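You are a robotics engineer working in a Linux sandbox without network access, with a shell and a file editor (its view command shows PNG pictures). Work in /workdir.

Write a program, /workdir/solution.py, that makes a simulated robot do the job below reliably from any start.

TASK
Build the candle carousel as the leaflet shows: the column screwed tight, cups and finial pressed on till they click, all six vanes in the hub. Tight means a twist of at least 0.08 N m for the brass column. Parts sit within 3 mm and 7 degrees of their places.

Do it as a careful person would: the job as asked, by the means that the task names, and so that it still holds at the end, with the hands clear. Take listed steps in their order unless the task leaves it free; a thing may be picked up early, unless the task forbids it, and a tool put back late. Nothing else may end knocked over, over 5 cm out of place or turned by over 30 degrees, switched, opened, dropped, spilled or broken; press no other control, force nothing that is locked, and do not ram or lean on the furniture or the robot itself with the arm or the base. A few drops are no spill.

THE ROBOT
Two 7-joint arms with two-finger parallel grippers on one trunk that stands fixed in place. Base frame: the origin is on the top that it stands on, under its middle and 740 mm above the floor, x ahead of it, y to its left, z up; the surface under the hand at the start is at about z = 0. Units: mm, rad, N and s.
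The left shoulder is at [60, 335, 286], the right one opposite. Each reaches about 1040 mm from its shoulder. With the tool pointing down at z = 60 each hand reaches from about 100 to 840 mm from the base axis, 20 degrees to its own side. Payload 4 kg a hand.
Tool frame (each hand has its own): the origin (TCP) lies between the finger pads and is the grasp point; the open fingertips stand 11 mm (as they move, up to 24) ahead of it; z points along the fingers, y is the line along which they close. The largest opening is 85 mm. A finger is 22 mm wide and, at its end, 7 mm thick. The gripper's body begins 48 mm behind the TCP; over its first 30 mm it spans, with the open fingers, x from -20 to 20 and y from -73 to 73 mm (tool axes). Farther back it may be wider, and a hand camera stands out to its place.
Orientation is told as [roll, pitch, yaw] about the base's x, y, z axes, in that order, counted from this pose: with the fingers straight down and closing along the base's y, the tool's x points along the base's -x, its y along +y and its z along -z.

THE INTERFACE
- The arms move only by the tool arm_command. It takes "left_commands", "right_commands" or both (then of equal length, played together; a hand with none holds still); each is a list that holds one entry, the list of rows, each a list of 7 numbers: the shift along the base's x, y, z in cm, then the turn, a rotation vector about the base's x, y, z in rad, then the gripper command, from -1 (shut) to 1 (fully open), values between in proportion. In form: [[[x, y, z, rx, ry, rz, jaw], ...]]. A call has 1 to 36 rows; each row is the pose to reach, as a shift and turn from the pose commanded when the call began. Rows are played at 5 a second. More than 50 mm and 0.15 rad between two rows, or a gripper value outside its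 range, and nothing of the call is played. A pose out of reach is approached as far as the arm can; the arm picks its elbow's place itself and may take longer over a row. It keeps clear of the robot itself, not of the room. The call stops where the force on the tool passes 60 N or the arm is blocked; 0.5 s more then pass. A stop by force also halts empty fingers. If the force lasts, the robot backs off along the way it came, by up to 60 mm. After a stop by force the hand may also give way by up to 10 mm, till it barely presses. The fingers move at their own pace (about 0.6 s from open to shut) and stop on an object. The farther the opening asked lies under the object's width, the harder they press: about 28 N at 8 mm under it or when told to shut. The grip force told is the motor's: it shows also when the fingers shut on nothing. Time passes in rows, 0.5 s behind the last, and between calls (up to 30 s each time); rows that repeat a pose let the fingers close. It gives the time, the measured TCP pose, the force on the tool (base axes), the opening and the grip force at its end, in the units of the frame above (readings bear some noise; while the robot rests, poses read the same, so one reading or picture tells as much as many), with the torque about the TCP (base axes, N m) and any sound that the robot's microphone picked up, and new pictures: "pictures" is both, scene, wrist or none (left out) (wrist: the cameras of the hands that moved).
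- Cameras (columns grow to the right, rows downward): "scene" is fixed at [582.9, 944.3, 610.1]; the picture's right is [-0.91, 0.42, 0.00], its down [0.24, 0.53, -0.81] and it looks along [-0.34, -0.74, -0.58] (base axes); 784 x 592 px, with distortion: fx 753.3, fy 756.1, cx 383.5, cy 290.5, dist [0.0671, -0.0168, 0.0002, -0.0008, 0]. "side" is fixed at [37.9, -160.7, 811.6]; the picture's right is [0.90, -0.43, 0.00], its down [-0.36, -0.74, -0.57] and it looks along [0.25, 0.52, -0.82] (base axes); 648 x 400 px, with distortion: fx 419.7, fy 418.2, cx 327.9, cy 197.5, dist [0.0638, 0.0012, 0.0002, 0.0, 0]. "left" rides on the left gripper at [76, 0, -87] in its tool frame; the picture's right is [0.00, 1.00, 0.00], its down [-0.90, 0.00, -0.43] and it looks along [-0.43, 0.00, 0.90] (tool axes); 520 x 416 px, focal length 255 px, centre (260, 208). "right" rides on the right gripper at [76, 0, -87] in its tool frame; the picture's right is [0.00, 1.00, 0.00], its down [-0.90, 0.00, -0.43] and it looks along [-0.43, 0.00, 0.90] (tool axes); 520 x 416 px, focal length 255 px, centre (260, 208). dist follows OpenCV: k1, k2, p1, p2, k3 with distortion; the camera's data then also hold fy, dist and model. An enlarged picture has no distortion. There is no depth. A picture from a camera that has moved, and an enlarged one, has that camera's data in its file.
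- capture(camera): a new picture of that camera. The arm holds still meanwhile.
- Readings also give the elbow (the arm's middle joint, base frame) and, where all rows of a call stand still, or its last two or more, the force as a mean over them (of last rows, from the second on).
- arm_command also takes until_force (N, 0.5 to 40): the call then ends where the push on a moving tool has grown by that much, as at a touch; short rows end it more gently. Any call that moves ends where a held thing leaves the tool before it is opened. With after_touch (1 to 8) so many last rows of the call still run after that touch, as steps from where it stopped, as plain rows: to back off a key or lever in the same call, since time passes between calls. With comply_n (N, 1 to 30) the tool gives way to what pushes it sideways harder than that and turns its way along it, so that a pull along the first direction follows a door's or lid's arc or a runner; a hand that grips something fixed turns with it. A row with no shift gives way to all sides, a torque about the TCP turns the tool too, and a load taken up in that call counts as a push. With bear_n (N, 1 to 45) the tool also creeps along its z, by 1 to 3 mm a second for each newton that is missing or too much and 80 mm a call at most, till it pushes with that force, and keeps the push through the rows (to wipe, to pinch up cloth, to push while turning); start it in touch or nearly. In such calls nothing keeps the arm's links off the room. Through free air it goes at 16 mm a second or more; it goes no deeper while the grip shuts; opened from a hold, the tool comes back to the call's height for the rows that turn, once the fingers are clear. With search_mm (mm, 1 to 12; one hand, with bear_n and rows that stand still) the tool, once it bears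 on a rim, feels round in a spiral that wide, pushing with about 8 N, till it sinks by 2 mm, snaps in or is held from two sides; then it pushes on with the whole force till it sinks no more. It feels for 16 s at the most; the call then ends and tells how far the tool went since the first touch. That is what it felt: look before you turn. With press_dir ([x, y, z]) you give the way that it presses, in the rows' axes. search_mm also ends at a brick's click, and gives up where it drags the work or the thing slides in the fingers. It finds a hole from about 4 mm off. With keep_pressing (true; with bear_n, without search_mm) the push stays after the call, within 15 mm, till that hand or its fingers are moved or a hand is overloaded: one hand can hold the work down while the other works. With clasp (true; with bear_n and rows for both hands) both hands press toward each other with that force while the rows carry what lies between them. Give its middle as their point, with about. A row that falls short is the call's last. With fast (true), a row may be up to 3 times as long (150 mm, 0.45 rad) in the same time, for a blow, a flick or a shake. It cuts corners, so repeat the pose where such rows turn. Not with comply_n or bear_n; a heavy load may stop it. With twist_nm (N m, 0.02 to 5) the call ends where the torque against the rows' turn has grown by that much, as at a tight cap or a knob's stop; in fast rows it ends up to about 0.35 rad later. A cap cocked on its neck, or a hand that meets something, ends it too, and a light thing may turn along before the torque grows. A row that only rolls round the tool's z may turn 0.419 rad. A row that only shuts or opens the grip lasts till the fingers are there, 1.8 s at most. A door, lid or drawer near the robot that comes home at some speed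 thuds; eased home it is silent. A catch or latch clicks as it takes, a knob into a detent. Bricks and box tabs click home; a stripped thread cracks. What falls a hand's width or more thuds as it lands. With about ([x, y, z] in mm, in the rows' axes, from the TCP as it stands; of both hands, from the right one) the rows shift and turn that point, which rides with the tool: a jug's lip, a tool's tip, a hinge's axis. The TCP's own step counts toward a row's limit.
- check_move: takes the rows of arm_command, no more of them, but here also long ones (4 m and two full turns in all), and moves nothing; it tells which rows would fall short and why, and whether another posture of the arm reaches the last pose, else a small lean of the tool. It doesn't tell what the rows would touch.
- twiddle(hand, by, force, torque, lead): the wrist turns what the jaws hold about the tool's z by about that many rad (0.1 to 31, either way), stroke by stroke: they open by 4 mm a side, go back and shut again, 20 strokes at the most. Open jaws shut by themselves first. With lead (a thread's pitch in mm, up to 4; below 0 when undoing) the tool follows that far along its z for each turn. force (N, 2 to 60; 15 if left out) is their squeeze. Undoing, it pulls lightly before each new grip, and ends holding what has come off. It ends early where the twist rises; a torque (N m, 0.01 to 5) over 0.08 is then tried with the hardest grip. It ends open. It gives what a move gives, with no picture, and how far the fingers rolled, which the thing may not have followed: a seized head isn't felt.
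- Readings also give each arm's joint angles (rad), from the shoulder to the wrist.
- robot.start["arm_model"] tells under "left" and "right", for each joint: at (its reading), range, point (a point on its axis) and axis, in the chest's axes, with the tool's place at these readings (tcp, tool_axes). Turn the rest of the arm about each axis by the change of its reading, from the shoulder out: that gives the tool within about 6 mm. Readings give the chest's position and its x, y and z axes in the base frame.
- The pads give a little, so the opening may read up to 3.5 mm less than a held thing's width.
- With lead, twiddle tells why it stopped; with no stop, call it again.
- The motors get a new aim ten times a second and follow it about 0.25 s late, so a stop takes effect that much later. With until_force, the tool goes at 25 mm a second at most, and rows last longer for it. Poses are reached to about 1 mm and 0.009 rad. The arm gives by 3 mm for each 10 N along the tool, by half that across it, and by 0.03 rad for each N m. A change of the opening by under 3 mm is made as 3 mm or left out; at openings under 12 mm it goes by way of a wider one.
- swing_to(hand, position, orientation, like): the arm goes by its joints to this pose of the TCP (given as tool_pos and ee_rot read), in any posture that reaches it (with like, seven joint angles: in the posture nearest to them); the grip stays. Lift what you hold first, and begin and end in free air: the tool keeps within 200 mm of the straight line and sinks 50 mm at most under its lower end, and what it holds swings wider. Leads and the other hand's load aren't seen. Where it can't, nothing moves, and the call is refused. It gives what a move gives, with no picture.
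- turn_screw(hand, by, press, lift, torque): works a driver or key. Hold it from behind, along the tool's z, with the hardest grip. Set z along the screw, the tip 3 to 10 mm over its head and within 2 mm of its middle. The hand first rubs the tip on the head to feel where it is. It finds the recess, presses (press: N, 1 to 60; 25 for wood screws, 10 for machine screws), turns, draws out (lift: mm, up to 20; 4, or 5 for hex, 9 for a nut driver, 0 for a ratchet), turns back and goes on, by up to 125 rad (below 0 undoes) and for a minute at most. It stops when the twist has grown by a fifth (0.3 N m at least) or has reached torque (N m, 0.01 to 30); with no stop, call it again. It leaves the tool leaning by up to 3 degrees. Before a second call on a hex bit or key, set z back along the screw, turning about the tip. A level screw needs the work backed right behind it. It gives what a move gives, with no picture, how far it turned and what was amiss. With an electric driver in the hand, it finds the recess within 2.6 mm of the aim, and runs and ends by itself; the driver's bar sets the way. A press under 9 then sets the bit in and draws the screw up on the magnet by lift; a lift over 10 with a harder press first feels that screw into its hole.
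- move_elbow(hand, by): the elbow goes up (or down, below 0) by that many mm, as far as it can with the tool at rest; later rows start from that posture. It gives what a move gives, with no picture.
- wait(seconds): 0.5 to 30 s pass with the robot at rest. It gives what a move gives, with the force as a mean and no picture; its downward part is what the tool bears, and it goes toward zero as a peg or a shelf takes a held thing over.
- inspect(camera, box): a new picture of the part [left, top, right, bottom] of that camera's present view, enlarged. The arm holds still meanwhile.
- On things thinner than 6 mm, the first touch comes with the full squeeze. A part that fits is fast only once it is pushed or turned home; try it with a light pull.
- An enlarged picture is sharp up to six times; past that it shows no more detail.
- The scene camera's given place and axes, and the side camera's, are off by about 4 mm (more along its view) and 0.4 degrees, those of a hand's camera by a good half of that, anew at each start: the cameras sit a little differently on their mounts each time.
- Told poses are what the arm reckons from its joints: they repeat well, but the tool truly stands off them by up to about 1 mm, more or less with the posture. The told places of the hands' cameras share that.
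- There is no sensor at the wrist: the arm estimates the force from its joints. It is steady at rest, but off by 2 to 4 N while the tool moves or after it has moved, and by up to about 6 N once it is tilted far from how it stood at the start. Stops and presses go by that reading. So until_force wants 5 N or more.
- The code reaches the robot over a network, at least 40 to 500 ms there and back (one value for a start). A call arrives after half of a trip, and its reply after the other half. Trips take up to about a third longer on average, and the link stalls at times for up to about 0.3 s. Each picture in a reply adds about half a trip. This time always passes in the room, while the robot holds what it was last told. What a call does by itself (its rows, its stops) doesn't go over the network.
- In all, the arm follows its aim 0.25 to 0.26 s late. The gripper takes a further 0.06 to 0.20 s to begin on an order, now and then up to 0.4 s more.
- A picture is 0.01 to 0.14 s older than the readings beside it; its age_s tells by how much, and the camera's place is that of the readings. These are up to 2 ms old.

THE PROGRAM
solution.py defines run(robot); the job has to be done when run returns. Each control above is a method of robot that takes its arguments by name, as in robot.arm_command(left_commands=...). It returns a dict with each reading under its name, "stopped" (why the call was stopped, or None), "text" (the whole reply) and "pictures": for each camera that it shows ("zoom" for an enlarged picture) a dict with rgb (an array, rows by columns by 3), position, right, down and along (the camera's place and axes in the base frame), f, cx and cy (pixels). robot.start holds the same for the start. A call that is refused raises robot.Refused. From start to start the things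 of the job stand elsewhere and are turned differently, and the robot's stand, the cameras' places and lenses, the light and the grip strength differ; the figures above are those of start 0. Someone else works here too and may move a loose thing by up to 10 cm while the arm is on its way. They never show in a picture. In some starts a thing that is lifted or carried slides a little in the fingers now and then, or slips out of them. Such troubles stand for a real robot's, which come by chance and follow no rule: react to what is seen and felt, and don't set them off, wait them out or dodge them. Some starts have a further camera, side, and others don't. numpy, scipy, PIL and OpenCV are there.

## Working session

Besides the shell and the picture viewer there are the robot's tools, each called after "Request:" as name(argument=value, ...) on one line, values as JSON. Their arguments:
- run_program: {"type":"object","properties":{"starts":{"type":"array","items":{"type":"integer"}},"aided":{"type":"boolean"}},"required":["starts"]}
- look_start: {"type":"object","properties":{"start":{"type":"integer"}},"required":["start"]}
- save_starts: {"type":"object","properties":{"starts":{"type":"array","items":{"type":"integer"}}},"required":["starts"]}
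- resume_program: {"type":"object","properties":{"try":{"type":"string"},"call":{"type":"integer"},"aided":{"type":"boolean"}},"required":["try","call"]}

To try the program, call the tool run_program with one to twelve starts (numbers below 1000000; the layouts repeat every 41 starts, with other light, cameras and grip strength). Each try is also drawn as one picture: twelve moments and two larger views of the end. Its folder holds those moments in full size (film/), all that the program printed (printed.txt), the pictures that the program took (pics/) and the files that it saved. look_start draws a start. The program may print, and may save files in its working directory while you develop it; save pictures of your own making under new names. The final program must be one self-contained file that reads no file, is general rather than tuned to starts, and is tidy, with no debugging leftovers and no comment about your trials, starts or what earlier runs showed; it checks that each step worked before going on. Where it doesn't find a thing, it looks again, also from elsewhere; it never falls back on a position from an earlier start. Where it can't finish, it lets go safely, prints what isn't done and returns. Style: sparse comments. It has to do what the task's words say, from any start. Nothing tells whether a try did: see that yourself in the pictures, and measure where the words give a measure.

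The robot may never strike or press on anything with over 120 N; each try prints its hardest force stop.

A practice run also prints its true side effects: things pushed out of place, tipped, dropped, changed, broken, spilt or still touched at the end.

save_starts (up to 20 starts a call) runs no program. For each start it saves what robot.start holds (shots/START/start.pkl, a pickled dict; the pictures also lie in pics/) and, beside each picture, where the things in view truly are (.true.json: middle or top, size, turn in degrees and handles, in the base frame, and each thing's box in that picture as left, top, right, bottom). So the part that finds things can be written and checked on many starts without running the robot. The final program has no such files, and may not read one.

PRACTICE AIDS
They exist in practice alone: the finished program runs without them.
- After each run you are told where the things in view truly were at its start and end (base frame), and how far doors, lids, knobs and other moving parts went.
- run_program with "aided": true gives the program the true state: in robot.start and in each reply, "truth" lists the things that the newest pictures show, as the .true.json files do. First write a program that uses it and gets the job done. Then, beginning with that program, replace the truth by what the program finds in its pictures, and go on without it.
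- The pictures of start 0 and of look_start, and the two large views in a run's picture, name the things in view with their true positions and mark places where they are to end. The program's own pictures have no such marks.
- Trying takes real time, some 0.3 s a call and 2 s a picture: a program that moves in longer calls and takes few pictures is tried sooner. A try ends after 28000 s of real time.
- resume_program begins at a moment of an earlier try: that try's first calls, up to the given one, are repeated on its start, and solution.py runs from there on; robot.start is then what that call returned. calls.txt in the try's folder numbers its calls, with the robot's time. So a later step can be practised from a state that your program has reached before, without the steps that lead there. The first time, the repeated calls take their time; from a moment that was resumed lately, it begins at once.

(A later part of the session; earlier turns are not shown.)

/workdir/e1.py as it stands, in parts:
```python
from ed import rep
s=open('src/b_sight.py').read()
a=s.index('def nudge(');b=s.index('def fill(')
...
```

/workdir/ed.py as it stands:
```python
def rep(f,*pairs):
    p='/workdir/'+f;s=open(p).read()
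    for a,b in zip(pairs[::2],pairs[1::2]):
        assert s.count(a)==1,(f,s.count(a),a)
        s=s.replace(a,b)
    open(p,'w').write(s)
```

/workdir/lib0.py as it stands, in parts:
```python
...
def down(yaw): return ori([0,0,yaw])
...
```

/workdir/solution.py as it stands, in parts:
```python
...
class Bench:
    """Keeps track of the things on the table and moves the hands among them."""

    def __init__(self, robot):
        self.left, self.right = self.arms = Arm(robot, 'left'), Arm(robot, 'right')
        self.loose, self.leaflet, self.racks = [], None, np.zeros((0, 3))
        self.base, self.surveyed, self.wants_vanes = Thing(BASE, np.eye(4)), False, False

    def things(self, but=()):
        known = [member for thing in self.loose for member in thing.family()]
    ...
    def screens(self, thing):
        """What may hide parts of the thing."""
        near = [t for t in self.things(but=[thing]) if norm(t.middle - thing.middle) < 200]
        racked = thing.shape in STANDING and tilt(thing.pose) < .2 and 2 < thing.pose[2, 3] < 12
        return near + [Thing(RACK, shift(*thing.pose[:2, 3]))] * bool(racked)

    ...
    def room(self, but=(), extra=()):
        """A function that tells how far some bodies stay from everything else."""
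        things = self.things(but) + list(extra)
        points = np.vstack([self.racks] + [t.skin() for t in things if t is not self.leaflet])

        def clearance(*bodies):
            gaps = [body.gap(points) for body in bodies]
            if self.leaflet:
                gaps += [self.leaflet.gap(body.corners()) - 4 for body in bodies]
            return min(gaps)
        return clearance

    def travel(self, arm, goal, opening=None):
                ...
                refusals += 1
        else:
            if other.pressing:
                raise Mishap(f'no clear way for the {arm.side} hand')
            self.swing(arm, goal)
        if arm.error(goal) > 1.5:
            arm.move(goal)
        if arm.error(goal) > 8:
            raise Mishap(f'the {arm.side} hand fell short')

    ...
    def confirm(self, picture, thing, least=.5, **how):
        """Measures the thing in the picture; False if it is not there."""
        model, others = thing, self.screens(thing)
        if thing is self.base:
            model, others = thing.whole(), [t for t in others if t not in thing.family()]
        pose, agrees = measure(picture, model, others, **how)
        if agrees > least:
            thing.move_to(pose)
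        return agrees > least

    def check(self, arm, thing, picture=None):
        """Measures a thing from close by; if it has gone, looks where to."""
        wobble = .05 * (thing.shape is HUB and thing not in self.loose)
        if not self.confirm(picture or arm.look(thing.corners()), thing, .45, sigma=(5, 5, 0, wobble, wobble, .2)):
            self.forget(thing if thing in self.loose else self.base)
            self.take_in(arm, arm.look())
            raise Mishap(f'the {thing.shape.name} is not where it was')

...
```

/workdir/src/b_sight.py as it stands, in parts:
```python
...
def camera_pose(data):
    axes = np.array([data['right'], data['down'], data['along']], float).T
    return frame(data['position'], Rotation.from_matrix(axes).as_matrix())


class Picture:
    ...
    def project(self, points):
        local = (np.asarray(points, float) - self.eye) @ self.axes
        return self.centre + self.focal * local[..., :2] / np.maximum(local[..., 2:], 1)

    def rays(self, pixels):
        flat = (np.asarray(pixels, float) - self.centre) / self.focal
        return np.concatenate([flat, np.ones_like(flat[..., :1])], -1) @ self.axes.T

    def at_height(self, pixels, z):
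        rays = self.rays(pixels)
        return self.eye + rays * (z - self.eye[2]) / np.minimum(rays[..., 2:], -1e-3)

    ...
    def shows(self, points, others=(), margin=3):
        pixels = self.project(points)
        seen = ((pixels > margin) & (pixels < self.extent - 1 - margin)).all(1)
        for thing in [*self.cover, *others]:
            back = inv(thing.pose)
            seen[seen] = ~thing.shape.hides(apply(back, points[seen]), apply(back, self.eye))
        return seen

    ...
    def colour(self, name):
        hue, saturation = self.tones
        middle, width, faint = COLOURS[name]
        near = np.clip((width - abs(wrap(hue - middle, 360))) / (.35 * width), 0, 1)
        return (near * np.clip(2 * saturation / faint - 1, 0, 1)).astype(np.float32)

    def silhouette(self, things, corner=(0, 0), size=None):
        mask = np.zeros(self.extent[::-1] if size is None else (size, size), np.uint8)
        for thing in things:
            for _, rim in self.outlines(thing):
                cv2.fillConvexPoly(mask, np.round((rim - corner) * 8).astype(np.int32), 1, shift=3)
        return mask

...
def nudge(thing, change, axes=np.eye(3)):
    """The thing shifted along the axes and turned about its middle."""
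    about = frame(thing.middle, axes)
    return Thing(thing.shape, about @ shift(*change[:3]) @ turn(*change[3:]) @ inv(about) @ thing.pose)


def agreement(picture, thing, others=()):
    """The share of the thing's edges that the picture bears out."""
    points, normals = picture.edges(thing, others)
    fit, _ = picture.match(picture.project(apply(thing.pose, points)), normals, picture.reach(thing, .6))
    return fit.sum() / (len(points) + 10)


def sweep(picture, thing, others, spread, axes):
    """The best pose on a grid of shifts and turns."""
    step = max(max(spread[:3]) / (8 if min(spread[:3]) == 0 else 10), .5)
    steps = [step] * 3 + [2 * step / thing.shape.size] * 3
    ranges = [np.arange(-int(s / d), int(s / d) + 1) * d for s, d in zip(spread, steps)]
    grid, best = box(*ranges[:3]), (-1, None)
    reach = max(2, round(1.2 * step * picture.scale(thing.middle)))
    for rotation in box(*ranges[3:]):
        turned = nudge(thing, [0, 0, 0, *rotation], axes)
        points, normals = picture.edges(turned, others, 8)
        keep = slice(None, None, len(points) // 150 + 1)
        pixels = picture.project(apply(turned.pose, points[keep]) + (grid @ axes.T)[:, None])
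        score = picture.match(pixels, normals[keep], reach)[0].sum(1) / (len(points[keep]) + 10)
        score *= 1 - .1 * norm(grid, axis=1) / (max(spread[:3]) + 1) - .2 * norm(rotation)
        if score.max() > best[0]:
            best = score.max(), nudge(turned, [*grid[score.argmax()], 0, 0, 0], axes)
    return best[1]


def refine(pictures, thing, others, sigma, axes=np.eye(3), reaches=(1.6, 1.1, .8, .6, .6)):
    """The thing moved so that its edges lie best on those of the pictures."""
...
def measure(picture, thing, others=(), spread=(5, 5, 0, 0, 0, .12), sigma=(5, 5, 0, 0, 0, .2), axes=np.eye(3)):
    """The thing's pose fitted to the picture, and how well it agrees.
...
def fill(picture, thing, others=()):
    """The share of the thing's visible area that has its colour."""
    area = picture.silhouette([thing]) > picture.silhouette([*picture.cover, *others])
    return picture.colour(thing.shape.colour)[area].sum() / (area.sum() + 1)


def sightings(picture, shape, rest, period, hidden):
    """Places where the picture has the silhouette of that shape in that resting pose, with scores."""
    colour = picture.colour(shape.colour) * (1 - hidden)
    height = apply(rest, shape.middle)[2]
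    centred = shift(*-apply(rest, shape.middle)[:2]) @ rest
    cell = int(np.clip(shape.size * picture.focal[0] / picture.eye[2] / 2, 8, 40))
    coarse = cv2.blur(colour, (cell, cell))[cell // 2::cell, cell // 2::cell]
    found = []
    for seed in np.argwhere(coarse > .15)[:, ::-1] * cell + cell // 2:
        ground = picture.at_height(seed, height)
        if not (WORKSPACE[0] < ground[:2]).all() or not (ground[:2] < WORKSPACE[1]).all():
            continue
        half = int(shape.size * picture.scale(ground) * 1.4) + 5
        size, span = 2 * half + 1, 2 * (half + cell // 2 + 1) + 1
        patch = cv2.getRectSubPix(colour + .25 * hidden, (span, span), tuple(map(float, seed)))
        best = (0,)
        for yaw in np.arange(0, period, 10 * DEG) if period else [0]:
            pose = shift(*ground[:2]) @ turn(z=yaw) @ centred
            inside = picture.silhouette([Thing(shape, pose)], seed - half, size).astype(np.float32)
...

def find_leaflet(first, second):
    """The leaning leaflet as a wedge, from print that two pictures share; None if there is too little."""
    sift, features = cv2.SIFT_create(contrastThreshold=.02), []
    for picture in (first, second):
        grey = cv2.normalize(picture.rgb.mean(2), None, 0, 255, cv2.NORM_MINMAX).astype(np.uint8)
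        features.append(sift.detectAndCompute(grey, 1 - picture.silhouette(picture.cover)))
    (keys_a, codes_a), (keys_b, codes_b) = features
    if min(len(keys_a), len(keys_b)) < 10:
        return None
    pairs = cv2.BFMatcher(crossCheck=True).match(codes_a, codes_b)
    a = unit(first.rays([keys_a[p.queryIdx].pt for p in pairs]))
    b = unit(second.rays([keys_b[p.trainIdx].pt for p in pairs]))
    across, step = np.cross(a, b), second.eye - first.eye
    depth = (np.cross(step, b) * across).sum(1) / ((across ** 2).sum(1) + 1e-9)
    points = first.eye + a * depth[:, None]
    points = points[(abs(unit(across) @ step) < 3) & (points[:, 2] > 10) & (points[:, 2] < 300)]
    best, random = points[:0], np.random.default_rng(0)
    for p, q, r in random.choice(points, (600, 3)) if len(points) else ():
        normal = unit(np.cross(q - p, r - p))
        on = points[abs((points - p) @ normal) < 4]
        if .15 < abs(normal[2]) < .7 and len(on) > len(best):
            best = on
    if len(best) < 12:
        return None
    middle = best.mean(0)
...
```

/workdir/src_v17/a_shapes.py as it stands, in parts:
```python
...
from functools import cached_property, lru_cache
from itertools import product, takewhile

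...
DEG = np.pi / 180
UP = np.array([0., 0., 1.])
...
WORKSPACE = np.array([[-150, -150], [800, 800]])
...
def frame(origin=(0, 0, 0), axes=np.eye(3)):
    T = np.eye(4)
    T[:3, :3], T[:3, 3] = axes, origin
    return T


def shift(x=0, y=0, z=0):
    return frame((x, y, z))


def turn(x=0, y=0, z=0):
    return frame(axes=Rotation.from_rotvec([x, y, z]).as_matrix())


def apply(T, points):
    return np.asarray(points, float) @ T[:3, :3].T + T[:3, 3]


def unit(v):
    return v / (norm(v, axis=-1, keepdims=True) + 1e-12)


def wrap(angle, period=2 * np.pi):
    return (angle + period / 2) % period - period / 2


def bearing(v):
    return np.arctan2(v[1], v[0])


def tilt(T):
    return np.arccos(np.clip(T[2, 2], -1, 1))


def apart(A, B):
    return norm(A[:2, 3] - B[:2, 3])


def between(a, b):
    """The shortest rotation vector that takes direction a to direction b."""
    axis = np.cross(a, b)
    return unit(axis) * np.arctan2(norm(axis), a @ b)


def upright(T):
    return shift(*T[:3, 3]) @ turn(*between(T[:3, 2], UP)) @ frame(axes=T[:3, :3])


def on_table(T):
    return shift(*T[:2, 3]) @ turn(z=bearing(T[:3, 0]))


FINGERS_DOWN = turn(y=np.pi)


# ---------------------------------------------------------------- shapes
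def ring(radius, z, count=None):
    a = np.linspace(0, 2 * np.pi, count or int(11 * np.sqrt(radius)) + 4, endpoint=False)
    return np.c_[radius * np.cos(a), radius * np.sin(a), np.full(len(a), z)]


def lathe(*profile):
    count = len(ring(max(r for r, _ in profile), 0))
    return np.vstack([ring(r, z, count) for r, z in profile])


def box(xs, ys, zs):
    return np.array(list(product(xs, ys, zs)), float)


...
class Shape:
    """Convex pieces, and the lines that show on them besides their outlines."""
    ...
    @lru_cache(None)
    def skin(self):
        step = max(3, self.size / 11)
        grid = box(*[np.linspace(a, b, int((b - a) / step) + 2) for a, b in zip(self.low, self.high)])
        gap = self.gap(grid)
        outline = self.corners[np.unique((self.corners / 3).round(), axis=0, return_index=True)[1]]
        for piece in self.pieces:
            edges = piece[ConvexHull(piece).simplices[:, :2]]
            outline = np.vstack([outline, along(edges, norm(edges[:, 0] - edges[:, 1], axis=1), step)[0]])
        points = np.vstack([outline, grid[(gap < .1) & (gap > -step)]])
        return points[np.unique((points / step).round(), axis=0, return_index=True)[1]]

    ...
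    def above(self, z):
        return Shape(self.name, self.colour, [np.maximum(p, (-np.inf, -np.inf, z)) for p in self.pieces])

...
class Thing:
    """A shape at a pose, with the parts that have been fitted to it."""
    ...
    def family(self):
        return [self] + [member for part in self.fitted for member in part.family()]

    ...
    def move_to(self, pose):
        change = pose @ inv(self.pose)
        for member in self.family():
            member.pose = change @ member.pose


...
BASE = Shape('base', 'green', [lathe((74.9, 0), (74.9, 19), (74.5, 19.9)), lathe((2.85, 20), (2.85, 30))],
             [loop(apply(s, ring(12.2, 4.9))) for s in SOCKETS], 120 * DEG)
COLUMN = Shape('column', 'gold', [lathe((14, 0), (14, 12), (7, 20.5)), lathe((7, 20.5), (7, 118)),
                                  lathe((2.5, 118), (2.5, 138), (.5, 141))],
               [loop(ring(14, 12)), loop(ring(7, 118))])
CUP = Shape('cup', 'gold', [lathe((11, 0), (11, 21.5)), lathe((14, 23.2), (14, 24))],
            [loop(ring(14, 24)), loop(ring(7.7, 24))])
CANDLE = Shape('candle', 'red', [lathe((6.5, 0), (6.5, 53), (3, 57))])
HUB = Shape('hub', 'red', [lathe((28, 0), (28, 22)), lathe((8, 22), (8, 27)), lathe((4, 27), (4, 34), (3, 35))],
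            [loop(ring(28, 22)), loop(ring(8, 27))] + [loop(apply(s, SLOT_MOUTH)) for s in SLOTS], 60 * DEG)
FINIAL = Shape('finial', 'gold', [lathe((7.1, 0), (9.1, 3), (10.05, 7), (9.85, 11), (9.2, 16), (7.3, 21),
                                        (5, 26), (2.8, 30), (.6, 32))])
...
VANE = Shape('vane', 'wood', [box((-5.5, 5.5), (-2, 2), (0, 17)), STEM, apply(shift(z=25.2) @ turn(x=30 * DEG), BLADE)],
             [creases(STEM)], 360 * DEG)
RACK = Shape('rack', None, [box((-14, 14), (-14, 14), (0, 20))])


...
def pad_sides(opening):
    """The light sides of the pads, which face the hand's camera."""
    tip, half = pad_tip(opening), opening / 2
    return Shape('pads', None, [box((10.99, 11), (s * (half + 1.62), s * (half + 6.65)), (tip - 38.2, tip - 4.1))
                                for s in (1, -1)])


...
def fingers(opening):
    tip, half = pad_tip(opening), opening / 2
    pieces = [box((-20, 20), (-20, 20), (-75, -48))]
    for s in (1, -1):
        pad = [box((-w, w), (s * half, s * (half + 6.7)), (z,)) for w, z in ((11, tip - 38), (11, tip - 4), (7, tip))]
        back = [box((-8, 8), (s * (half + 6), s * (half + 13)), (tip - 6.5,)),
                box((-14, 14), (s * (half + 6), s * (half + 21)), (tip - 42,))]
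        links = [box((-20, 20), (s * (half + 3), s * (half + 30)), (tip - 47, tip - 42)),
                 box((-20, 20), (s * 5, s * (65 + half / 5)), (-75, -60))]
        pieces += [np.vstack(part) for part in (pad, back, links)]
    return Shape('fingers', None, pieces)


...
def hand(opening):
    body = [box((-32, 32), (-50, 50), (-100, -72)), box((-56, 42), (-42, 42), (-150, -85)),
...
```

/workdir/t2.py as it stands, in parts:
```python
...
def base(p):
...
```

```bash
cd /workdir; cat > e2.py <<'EOF'
from ed import rep
rep('src/a_shapes.py',
"from itertools import product, takewhile","from itertools import combinations, islice, product, takewhile",
"RACK = Shape('rack', None, [box((-14, 14), (-14, 14), (0, 20))])\n",
"""PEDESTAL = Shape('pedestal', None, [lathe((52, 0), (52, 340))])
LOWER_ARM = Shape('arm', None, [box((-45, 45), (-45, 45), (0, 300))])


def rack(first, last):
    \"\"\"The wooden rack under parts that stand from one place to the other.\"\"\"
    shape = Shape('rack', 'wood', [box((-16, norm(last - first) + 16), (-15, 15), (0, 20))])
    return Thing(shape, shift(*first[:2]) @ turn(z=bearing(last - first)))
""",
"pad = [box((-w, w), (s * half, s * (half + 6.7)), (z,)) for w, z in ((11, tip - 38), (11, tip - 4), (7, tip))]",
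"pad = [box((-11, 11), (s * half, s * (half + 6.7)), (tip - 38, tip))]",
"""def on_table(T):
    return shift(*T[:2, 3]) @ turn(z=bearing(T[:3, 0]))
""","""def on_table(T):
    return shift(*T[:2, 3]) @ turn(z=bearing(T[:3, 0]))


def in_workspace(point):
    return (WORKSPACE[0] < point[:2]).all() and (point[:2] < WORKSPACE[1]).all()
""",
"""    def skin(self):
        return apply(self.pose, self.shape.skin())
""","""    def bottom(self):
        return self.corners()[:, 2].min()

    def skin(self):
        return apply(self.pose, self.shape.skin())
""")
rep('src/b_sight.py',
"(8 if min(spread[:3]) == 0 else 10)","8",
"if not (WORKSPACE[0] < ground[:2]).all() or not (ground[:2] < WORKSPACE[1]).all():","if not in_workspace(ground):",
"def find_leaflet(first, second):",
'''def evidence(picture, shape, known):
    """How much each pixel speaks for or against a part of that kind besides the known things."""
    kin = ('gold', 'wood') if shape.colour in ('gold', 'wood') else (shape.colour,)
    alike = picture.silhouette(picture.cover + [t for t in known if t.shape.colour in (None, *kin)])
    rim = 2 * int(picture.focal[0] / 160) + 1
    cost = .35 - .25 * picture.silhouette(known)
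    return np.float32((picture.colour(shape.colour) * (.65 + cost) - cost) * (1 - cv2.dilate(alike, np.ones((rim, rim)))))


def patches(picture, shape, known):
    """The middles of the patches that might be such a part, in pixels."""
    mask = cv2.morphologyEx(np.uint8(evidence(picture, shape, known) > .1), cv2.MORPH_CLOSE, np.ones((3, 3)))
    _, _, stats, middles = cv2.connectedComponentsWithStats(mask)
    found = []
    for (_, _, width, height, area), middle in zip(stats[1:], middles[1:]):
        ground = picture.at_height(middle, 10)
        scale = picture.scale(ground)
        if in_workspace(ground) and area > 7 * shape.size * scale ** 2 and max(width, height) < 4.5 * shape.size * scale:
            found.append(middle)
    return found


def triangulate(first, pixels_a, second, pixels_b):
    """Where the rays through the pixels of two pictures meet, and by how much they miss each other."""
    a, b = unit(first.rays(pixels_a)), unit(second.rays(pixels_b))
    across, step = np.cross(a, b), second.eye - first.eye
    depth = (np.cross(step, b) * across).sum(1) / ((across ** 2).sum(1) + 1e-9)
    return first.eye + a * depth[:, None], abs(unit(across) @ step)


def free_fit(pictures, shape, middle, known):
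    """The pose of a part that lies anyhow round that point, from two pictures, and how well it agrees."""
    weights = [evidence(picture, shape, known) / picture.scale(middle) ** 2 for picture in pictures]
    others = [t for t in known if norm(t.middle - middle) < 200]

    def covers(thing):
        return sum(w[picture.silhouette([thing]) > 0].sum() for picture, w in zip(pictures, weights))

    def climb(thing):
        best = covers(thing)
        for step in (6, 6, 4, 4, 2.5, 1.5, 1):
            for change in np.diag([step] * 3 + [1.5 * step / shape.size] * 3):
                for trial in (nudge(thing, change), nudge(thing, -change)):
                    if (score := covers(trial)) > best:
                        best, thing = score, trial
        return thing

    rolls = range(0, 360, 30) if shape is VANE else [0]
    starts = [Thing(shape, shift(*middle) @ turn(z=yaw * DEG) @ turn(y=pitch * DEG) @ turn(x=roll * DEG)
                    @ shift(*-shape.skin().mean(0)))
              for yaw, pitch, roll in product(range(0, 360, 20), (-30, 0, 30) if shape is VANE else range(0, 181, 30), rolls)]
    distinct = []
    for thing in sorted(starts, key=covers, reverse=True):
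        axes = slice(0 if shape is VANE else 2, 3)
        if len(distinct) < 16 and all(norm(thing.pose[:3, axes] - t.pose[:3, axes]) > .6 for t in distinct):
            distinct.append(thing)
    fits = [refine(pictures, climb(thing), others, (3, 3, 3, .3, .3, .3), reaches=(3, 3, 2, 2, 1.4, 1, .7, .6))
            for thing in distinct]
    marks = [np.mean([agreement(picture, thing, others) for picture in pictures]) for thing in fits]
    areas = np.array([covers(thing) for thing in fits])
    best = np.argmax(marks + .3 * areas / max(areas.max(), 1))
    return fits[best], marks[best]


def find_leaflet(first, second):''',
"""    a = unit(first.rays([keys_a[p.queryIdx].pt for p in pairs]))
    b = unit(second.rays([keys_b[p.trainIdx].pt for p in pairs]))
    across, step = np.cross(a, b), second.eye - first.eye
    depth = (np.cross(step, b) * across).sum(1) / ((across ** 2).sum(1) + 1e-9)
    points = first.eye + a * depth[:, None]
    points = points[(abs(unit(across) @ step) < 3) & (points[:, 2] > 10) & (points[:, 2] < 300)]
""","""    points, miss = triangulate(first, [keys_a[p.queryIdx].pt for p in pairs],
                               second, [keys_b[p.trainIdx].pt for p in pairs])
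    points = points[(miss < 3) & (points[:, 2] > 10) & (points[:, 2] < 300)]
""")
EOF
python e2.py
cat > src/c_arm.py <<'EOF'


# ---------------------------------------------------------------- arms

UPPER_ARM, FOREARM, WRIST = 420.8, 314.3, 309.5


class Mishap(Exception):
    """Something went wrong that a fresh look, near that place, and another go may mend."""

    def __init__(self, text, near=None):
        super().__init__(text)
        self.near = near


def tool_pose(point, yaw, lean=0):
    return shift(*point) @ turn(z=yaw) @ FINGERS_DOWN @ turn(y=lean)


def lean_and_yaw(pose):
    lean = between(-UP, pose[:3, 2])
    return lean, bearing(-(turn(*-lean) @ pose)[:3, 0])


def slant(pose):
    """How far the fingers point away from straight down."""
    return np.pi - tilt(pose)


def backed(tool, part):
    """The tool drawn back along its axis till the fingertips are clear of the part."""
    nearest = min(apply(inv(tool), member.corners())[:, 2].min() for member in part.family())
    return tool @ shift(z=min(nearest - 38, -30))


class Arm:
    def __init__(self, robot, side):
        self.robot, self.side, start = robot, side, robot.start
        joints = start['arm_model'][side]['point']
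        self.shoulder = np.add(start['chest position'], [*joints[0][:2], joints[1][2]])
        self.asked, self.load, self.sounds, self.misses = 85, None, '', 0
        self.note(start)
        self.lens = start['pictures'][side]
        self.mount = inv(self.pose) @ camera_pose(self.lens)
        self.calibrated = self.pressing = False

    def note(self, reply):
        axes = Rotation.from_euler('xyz', reply[f'{self.side}_ee_rot']).as_matrix()
        self.pose = frame(reply[f'{self.side}_tool_pos'], axes) @ FINGERS_DOWN
        self.opening, self.elbow = reply[f'{self.side}_opening'], np.array(reply[f'{self.side}_elbow'])
        self.sounds += str(reply.get('heard', ''))
        if self.load and (self.opening < self.held_at - min(2.5, self.held_at / 2)
                          or 'left the tool' in (reply['stopped'] or '')):
            part, self.load = self.held()[0], None
            raise Mishap(f'the {part.shape.name} slipped out of the fingers', part.middle)
        return reply

    def hold(self, thing):
        self.load, self.held_at, self.misses = Thing(thing.shape, inv(self.pose) @ thing.pose), self.opening, 0

    def held(self, pose=None):
        pose = self.pose if pose is None else pose
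        return [Thing(self.load.shape, pose @ self.load.pose)] if self.load else []

    def wrist(self, pose):
        return apply(pose, (0, 0, -WRIST)) - self.shoulder

    def forearm(self, pose):
        """The direction from the elbow to the wrist, with the elbow up."""
        wrist = self.wrist(pose)
        dip = np.arccos(np.clip((FOREARM ** 2 + wrist @ wrist - UPPER_ARM ** 2) / (2 * FOREARM * norm(wrist)), -1, 1))
        return np.cos(dip) * unit(wrist) + np.sin(dip) * np.cross(unit(np.cross(UP, wrist)), unit(wrist))

    def limbs(self, pose, opening):
        wrist, limbs = apply(pose, (0, 0, -WRIST)), [Thing(hand(round(opening)), pose)]
        if wrist[2] < 360:
            limbs.append(Thing(LOWER_ARM, shift(*wrist) @ turn(*between(UP, -self.forearm(pose)))))
        return limbs

    def roll(self, pose):
        """How far the last joint stands from the middle of its range."""
        return wrap(lean_and_yaw(pose)[1] - bearing(self.wrist(pose)) - np.pi)

    def slack(self, point):
        """How far inside the arm's reach a point lies, with the fingers down."""
        span = norm(point + WRIST * UP - self.shoulder)
        return min(span - 249, 724 - span)

    def reaches(self, pose, most_roll=160 * DEG):
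        return (249 < norm(self.wrist(pose)) < 724 and abs(self.roll(pose)) <= most_roll
                and self.forearm(pose) @ pose[:3, 2] > np.cos(114 * DEG))

    def mark(self, tool, opening, clearance, back=40, lift=20):
        """Rates a pose of the hand by the room round it and behind it; below 0 it is of no use."""
        poses = [tool, tool @ shift(z=-back)]
        if (slant(tool) > 57 * DEG or not all(self.reaches(p) for p in (*poses, shift(z=lift) @ tool))
                or Thing(hand(round(opening)), tool).bottom() < 1):
            return -99
        room = min(clearance(*self.limbs(p, opening)) for p in poses[:1 + (slant(tool) > .1)])
        return min(room, 12) - 1 - abs(self.roll(tool)) / 3

    def way(self, a, b, step=40, angle=.13):
        """Poses from a to b; the hand turns the way round that its last joint allows."""
        (lean_a, yaw_a), (lean_b, yaw_b) = lean_and_yaw(a), lean_and_yaw(b)
        yaw = wrap(yaw_b - yaw_a)
        if abs(yaw) > .2:
            yaw = self.roll(b) - self.roll(a) + wrap(bearing(self.wrist(b)) - bearing(self.wrist(a)))
        move, lean = b[:3, 3] - a[:3, 3], lean_b - lean_a
        count = int(max(norm(move) / step, (abs(yaw) + norm(lean)) / angle)) + 1
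        return [shift(*a[:3, 3] + t * move) @ turn(*lean_a + t * lean) @ turn(z=yaw_a + t * yaw) @ FINGERS_DOWN
                for t in np.arange(1, count + 1) / count]

    def rows(self, poses):
        turns = Rotation.from_matrix([p[:3, :3] @ self.pose[:3, :3].T for p in poses]).as_rotvec()
        for k in range(1, len(turns)):
            if norm(turns[k] - turns[k - 1]) > np.pi:
                turns[k] -= 2 * np.pi * unit(turns[k])
        shifts = [(p[:3, 3] - self.pose[:3, 3]) / 10 for p in poses]
        return np.c_[shifts, turns, np.full(len(poses), self.asked / 42.5 - 1)].tolist()

    def allows(self, *goals):
        poses = [p for a, b in zip((self.pose, *goals), goals) for p in self.way(a, b, 90, .5)]
        reply = self.robot.check_move(**{f'{self.side}_commands': [self.rows(poses)]})
        return 'every row is in reach' in reply['text']

    def play(self, poses, **options):
        """Runs through the poses; tells why the arm was stopped, if it was."""
        while poses:
            rows = list(takewhile(lambda row: norm(row[3:6]) < 3, self.rows(poses[:36])))
            reply = self.note(self.robot.arm_command(**{f'{self.side}_commands': [rows]}, **options))
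            if reply['stopped']:
                return reply['stopped']
            poses = poses[len(rows):]

    def move(self, *goals, step=None):
        step = step or (25 if self.load else 40)
        poses = [p for a, b in zip((self.pose, *goals), goals) for p in [*self.way(a, b, step), b]]
        stopped = self.play(poses)
        if stopped:
            raise Mishap(f'the {self.side} arm was stopped: {stopped}')

    def raise_elbow(self):
        if abs((self.elbow - self.shoulder) @ unit(np.cross(UP, self.wrist(self.pose)))) > 70:
            self.note(self.robot.move_elbow(hand=self.side, by=200))

    def error(self, goal):
        """How far the fingertips are from where they should be."""
        return norm(apply(self.pose, (0, 0, 30)) - apply(goal, (0, 0, 30)))

    def settle(self, goal):
        for _ in range(4):
            self.move(goal, step=20)
            if self.error(goal) < .45:
                break

    def feel(self, goal, force, step=4):
        """Goes to the goal unless it touches something first."""
        return bool(self.play([*self.way(self.pose, goal, step), goal], until_force=force))

    def grip(self, opening):
        self.asked = opening
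        if opening:
            self.load = None
        self.play([self.pose])

    def picture(self, data, pose):
        picture = Picture(data, pose @ self.mount)
        picture.cover = [Thing(fingers(round(self.opening)), pose), *self.held(pose)]
        return picture

    def look(self, points=None, margin=8):
        """A picture of the hand's camera, enlarged round the points."""
        if points is None:
            return self.picture(self.robot.capture(camera=self.side)['pictures'][self.side], self.pose)
        whole = self.picture(self.lens, self.pose)
        pixels = np.clip(whole.project(points), 0, whole.extent)
        half = np.ptp(pixels, axis=0) / 2 + margin * whole.scale(np.mean(points, 0))
        half = whole.extent * np.clip((half / whole.extent).max(), .11, .5)
        middle = np.clip((pixels.min(0) + pixels.max(0)) / 2, half, whole.extent - half)
        corners = [int(round(v)) for v in (*middle - half, *middle + half)]
        return self.picture(self.robot.inspect(camera=self.side, box=corners)['pictures']['zoom'], self.pose)

    def calibrate(self):
        """Finds where the camera truly sits, from the pads in its picture."""
        pads = Thing(pad_sides(85.2), self.pose)
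        picture = self.look(pads.corners())
        picture.cover = []
        seen, agrees = measure(picture, pads, (), (8, 7, 9, 0, 0, 0), (3, 3, 3, 0, 0, 0), self.pose[:3, :3])
        if agrees > .6:
            self.mount, self.calibrated = inv(seen) @ self.pose @ self.mount, True
EOF
cat > src/d_bench.py <<'EOF'


# ---------------------------------------------------------------- what is on the table

COUNTS = {BASE: 1, COLUMN: 1, CUP: 3, CANDLE: 3, HUB: 1, FINIAL: 1, VANE: 6}
RACKED = {CANDLE: shift(z=5), VANE: shift(z=8) @ turn(y=2 * DEG)}

VIEWS = {'left': [(290, 450, 360, -45, -12), (375, 535, 360, -45, -12), (330, 470, 330, -135, 0),
                  (480, 480, 330, -60, 0), (400, 400, 350, -225, 0), (330, 280, 340, -135, 0)],
         'right': [(170, 110, 280, -135, 0), (120, 110, 240, -45, 0), (250, 160, 330, -225, 0)]}
PARKING = {'left': tool_pose((350, 600, 340), -45 * DEG), 'right': tool_pose((190, -110, 360), -90 * DEG)}


class Bench:
    """Keeps track of the things on the table and moves the hands among them."""

    def __init__(self, robot):
        self.left, self.right = self.arms = Arm(robot, 'left'), Arm(robot, 'right')
        self.fixtures = [Thing(PEDESTAL, shift(*arm.shoulder[:2])) for arm in self.arms]
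        self.loose, self.racks, self.leaflet, self.ground = [], [], None, None
        self.base, self.hint = Thing(BASE, np.eye(4)), None

    def things(self, but=()):
        known = [member for thing in self.loose for member in thing.family()]
        return [t for t in known + self.racks + self.fixtures + [self.leaflet] if t and t not in but]

    def missing(self, shape):
        known = self.loose + self.base.family()[1:] + self.left.held() + self.right.held()
        return COUNTS[shape] - sum(thing.shape is shape for thing in known)

    def screens(self, thing):
        """What may hide parts of the thing."""
        foot = thing.pose[:3, 3]
        racked = thing.shape in RACKED and tilt(thing.pose) < .1 and 2 < foot[2] < 12
        near = [t for t in self.things(but=[thing]) if norm(t.middle - thing.middle) < 200]
        return near + ([rack(foot, foot + thing.pose[:3, 1] / 100)] if racked else [])

    # ------------------------------------------------------------ moving

    def room(self, but=(), extra=()):
        """A function that tells how far some bodies stay from everything else."""
        points = np.vstack([t.skin() for t in self.things([self.leaflet, *but]) + list(extra)])

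        def clearance(*bodies):
            gaps = [body.gap(points) for body in bodies]
            if self.leaflet:
                gaps += [self.leaflet.gap(body.skin()) - 4 for body in bodies]
            return min(gaps)
        return clearance

    def route(self, arm, goal, opening, then=()):
        """The corners of the shortest way to the goal that is clear and in reach, or None."""
        other = self.right if arm is self.left else self.left
        if goal is not PARKING[arm.side] and not other.pressing:
            self.park(other)
        clearance = self.room(extra=[Thing(hand(round(other.opening)), other.pose)])

        def gap(pose, width=opening):
            if not arm.reaches(pose, np.pi):
                return -99
            bodies = arm.limbs(pose, width) + arm.held(pose)
            return min(clearance(*bodies), *(body.bottom() + 7 for body in bodies))

        def exits(pose, width):
            least, found = min(9, gap(pose, width) - 2), [(0, pose)]
            for way in [UP] + [-pose[:3, 2]] * int(slant(pose) > .1):
                steps = ((far, shift(*far * way) @ pose) for far in (12, 25, 50, 80, 120, 170, 230))
                found += takewhile(lambda step: gap(step[1], width) > least, steps)
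            found = [step for step in found if min(gap(step[1]), gap(step[1], width)) > 9]
            if self.hint is None or not found:
                return found
            return [step for step in found if step[1][2, 3] >= min(225, max(s[1][2, 3] for s in found))]

        pairs = sorted(product(exits(arm.pose, arm.opening), exits(goal, opening)), key=lambda p: p[0][0] + p[1][0])
        clear = ([a, b, goal] for (_, a), (_, b) in pairs if all(gap(p) > 9 for p in arm.way(a, b, 15, .15)))
        return next((corners for corners in islice(clear, 0, 24, 3) if arm.allows(*corners, *then)), None)

    def travel(self, arm, goal, opening=None):
        width = arm.opening if opening is None else opening
        corners = self.route(arm, goal, width)
        if not corners:
            self.park(arm, afresh=True)
            corners = self.route(arm, goal, width)
        if not corners:
            raise Mishap(f'the {arm.side} hand has no clear way')
        if opening not in (None, arm.asked):
            arm.move(corners[0])
            arm.grip(opening)
        arm.move(*[pose for pose in corners[:2] if pose is not arm.pose and pose is not goal], goal)
        arm.raise_elbow()
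        if arm.error(goal) > 1.5:
            arm.move(goal)
        if arm.error(goal) > 8:
            raise Mishap(f'the {arm.side} hand fell short')

    def parked(self, arm):
        return arm.error(PARKING[arm.side]) < 30

    def park(self, arm, afresh=False):
        """Takes the arm out of the way; where no straight way will do, by its joints and high up."""
        goal = PARKING[arm.side]
        if self.parked(arm) and not afresh:
            return
        arm.raise_elbow()
        corners = self.route(arm, goal, arm.opening)
        if corners:
            arm.move(*corners)
        else:
            top = shift(*-60 * arm.pose[:3, 2]) @ arm.pose
            arm.move(top, shift(*-80 * unit(arm.wrist(top)[:2]), max(0, 380 - top[2, 3])) @ top)
            if arm.pose[2, 3] < 300:
                raise Mishap(f'the {arm.side} hand has no clear way')
            angles = Rotation.from_matrix((goal @ FINGERS_DOWN)[:3, :3]).as_euler('xyz')
            arm.note(arm.robot.swing_to(hand=arm.side, position=goal[:3, 3].tolist(), orientation=angles.tolist()))
        arm.raise_elbow()

    # ------------------------------------------------------------ looking

    def rounds(self, *arms):
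        return [(arm, tool_pose((x, y, z), yaw * DEG, lean * DEG))
                for arm in arms for x, y, z, yaw, lean in VIEWS[arm.side]]

    def views_of(self, point):
        """Arms and poses that look at a place from four sides."""
        for side in np.array([135, -45, 45, -135]) * DEG:
            pose = shift(*point[:2]) @ turn(z=side) @ tool_pose((45, 0, 255), np.pi)
            for arm in sorted(self.arms, key=self.parked):
                if not arm.load and arm.mark(pose, 85, self.room(), 0, 0) > 8 and self.route(arm, pose, 85):
                    yield arm, pose
                    break

    def view(self, arm, pose):
        self.travel(arm, pose, None if arm.load else 85)
        if not arm.calibrated and not arm.load:
            arm.calibrate()
        return arm.look()

    def survey(self):
        """Finds the leaflet, the parts and the stretch of table that they stand on."""
        for arm in self.arms:
            arm.move(shift(z=max(0, 360 - arm.pose[2, 3])) @ arm.pose)
        for arm in reversed(self.arms):
            arm.move(PARKING[arm.side])
            arm.raise_elbow()
        pictures = []
        for arm, pose in self.rounds(self.left):
            pictures.append(self.view(arm, pose))
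            for earlier in reversed(pictures[:-1]):
                self.leaflet = self.leaflet or find_leaflet(earlier, pictures[-1])
            if self.leaflet:
                break
        shapes = [shape for shape in COUNTS if shape is not VANE]
        self.take_in(self.left, pictures[-1], shapes)
        self.search(shapes, self.rounds(self.left, self.right))
        self.search([VANE], self.rounds(self.right, self.left))
        if len(self.loose) < 5:
            raise Mishap('the parts are not in sight')
        self.ground = ConvexHull([thing.middle[:2] for thing in self.loose]).equations

    def search(self, shapes, views):
        """Goes through the views till all parts of these shapes are known."""
        views = iter(views)
        while any(map(self.missing, shapes)) and (view := next(views, None)):
            picture = self.view(*view)
            self.take_in(view[0], picture, shapes)
            if self.hint is not None:
                self.find_strays(view[0], picture, [shape for shape in shapes if shape is not BASE])

    def take_in(self, arm, picture, shapes):
        """Forgets what is no longer in its place, and adds the missing parts that stand upright in the picture."""
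        for thing in list(self.loose):
            others = self.screens(thing)
            if picture.shows(thing.skin(), others).mean() > .6 and fill(picture, thing, others) < .1:
                self.loose.remove(thing)
        hidden = picture.silhouette(picture.cover + self.things()).astype(np.float32)
        found, closeups = [], []
        for shape in filter(self.missing, shapes):
            rest = RACKED.get(shape, np.eye(4))
            visible = shape.above(20 - rest[2, 3]) if shape in RACKED else shape
            found += [(score, Thing(shape, thing.pose)) for score, thing in
                      sightings(picture, visible, rest, (shape is VANE) * 2 * np.pi, hidden)[:self.missing(shape) * 2 + 4]]
        for _, thing in sorted(found, key=lambda f: -f[0]):
            skin = thing.skin()
            if not self.missing(thing.shape) or any(t.gap(skin) < -1 for t in self.things(but=self.racks)):
                continue
            if thing.shape in RACKED and self.hint is not None and all(r.gap(skin) > 0 for r in self.racks):
                continue
            if picture.shows(skin).mean() > .6:
                closeup = next((c for c in closeups if (abs(c.project(skin) / c.extent - .5) < .48).all()
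                                and c.scale(thing.middle) * thing.shape.size > 35), None)
                if closeup is None:
                    closeups.append(closeup := arm.look(skin, 25))
                self.add(closeup, thing)

    def add(self, picture, thing):
        if thing.shape is BASE:
            self.base.move_to(shift(*thing.pose[:2, 3]) @ turn(z=bearing(self.base.pose[:3, 0])))
            thing = self.base
        least = .45 if self.hint is None or thing is self.base else .55
        if not self.confirm(picture, thing, least, spread=(7, 7, 0, 0, 0, .25 if thing.shape is VANE else np.pi)):
            return
        if thing is self.base:
            turns = [Thing(thing.whole().shape, thing.pose @ turn(z=k * BASE.period)) for k in range(3)]
            thing.move_to(max(turns, key=lambda t: agreement(picture, t)).pose)
        if fill(picture, thing, self.screens(thing)) > .15:
            for other in self.loose:
                if thing.shape in RACKED and other.shape is thing.shape and apart(thing.pose, other.pose) < 70:
                    self.racks.append(rack(other.pose[:3, 3], thing.pose[:3, 3]))
            self.loose.append(thing)

    def find_strays(self, arm, picture, shapes):
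        """Measures, from two sides, what has the colour of a missing part and lies anyhow."""
        spots = [(shape, pixel, picture.at_height(pixel, 10))
                 for shape in filter(self.missing, shapes) for pixel in patches(picture, shape, self.things())]
        spots = sorted(spots, key=lambda spot: norm(spot[2][:2] - self.hint[:2]))[:3]
        if not spots:
            return
        around = spots[0][2] + ring(25, 0, 8)
        poses = [shift(*offset) @ arm.pose for offset in ring(100, 0, 8)]
        poses.sort(key=lambda p: norm(p[:3, 3] - spots[0][2]) / 300 - arm.picture(arm.lens, p).shows(around, self.things()).sum())
        aside = next((p for p in poses if arm.mark(p, 85, self.room(), 0, 0) > 8 and arm.allows(p)), None)
        if aside is None:
            return
        closeups = [arm.look([point], 1.5 * shape.size + 10) for shape, _, point in spots]
        second = self.view(arm, aside)
        for (shape, pixel, _), closeup in zip(spots, closeups):
            again = patches(second, shape, self.things())
            if not again or not self.missing(shape):
                continue
            points, miss = triangulate(picture, [pixel], second, again)
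            miss[abs(points[:, 2] - 100) > 125] = 99
            if miss.min() < shape.size / 2:
                middle = points[miss.argmin()]
                pair = closeup, arm.look([middle], 1.2 * shape.size + 10)
                thing, agrees = free_fit(pair, shape, middle, self.things())
                if agrees > .4:
                    self.adopt(self.grounded(pair, thing))

    def grounded(self, pictures, thing):
        """The thing set exactly on the table, a rack or the base, if it nearly is."""
        for level in (0, 20):
            if abs(thing.bottom() - level) < 4:
                thing = Thing(thing.shape, upright(thing.pose) if tilt(thing.pose) < .12 else thing.pose)
                ray = thing.middle - (pictures[0].eye + pictures[1].eye) / 2
                return nudge(thing, [*ray * (level - thing.bottom()) / ray[2], 0, 0, 0])
        return thing

    def adopt(self, thing):
        self.loose.append(thing)

    def confirm(self, picture, thing, least, **how):
        """Measures the thing in the picture; False if it is not there."""
        model, others = thing, self.screens(thing)
        if thing is self.base:
            model, others = thing.whole(), [t for t in others if t not in thing.family()]
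        pose, agrees = measure(picture, model, others, **how)
        if agrees > least:
            thing.move_to(pose)
        return agrees > least

    def check(self, arm, thing, picture=None):
        """Measures a thing from close by."""
        wobble = .05 * (thing.shape is HUB and thing not in self.loose or tilt(thing.pose) > .12)
        if not self.confirm(picture or arm.look(thing.corners()), thing, .42, sigma=(5, 5, 0, wobble, wobble, .2),
                            spread=(5, 5, 0, 0, 0, np.pi if thing.shape is HUB and tilt(thing.pose) < .12 else .1)):
            self.loose.remove(thing if thing in self.loose else self.base)
            raise Mishap(f'the {thing.shape.name} is not where it was', thing.middle)
EOF
```

```text
(no output)
```

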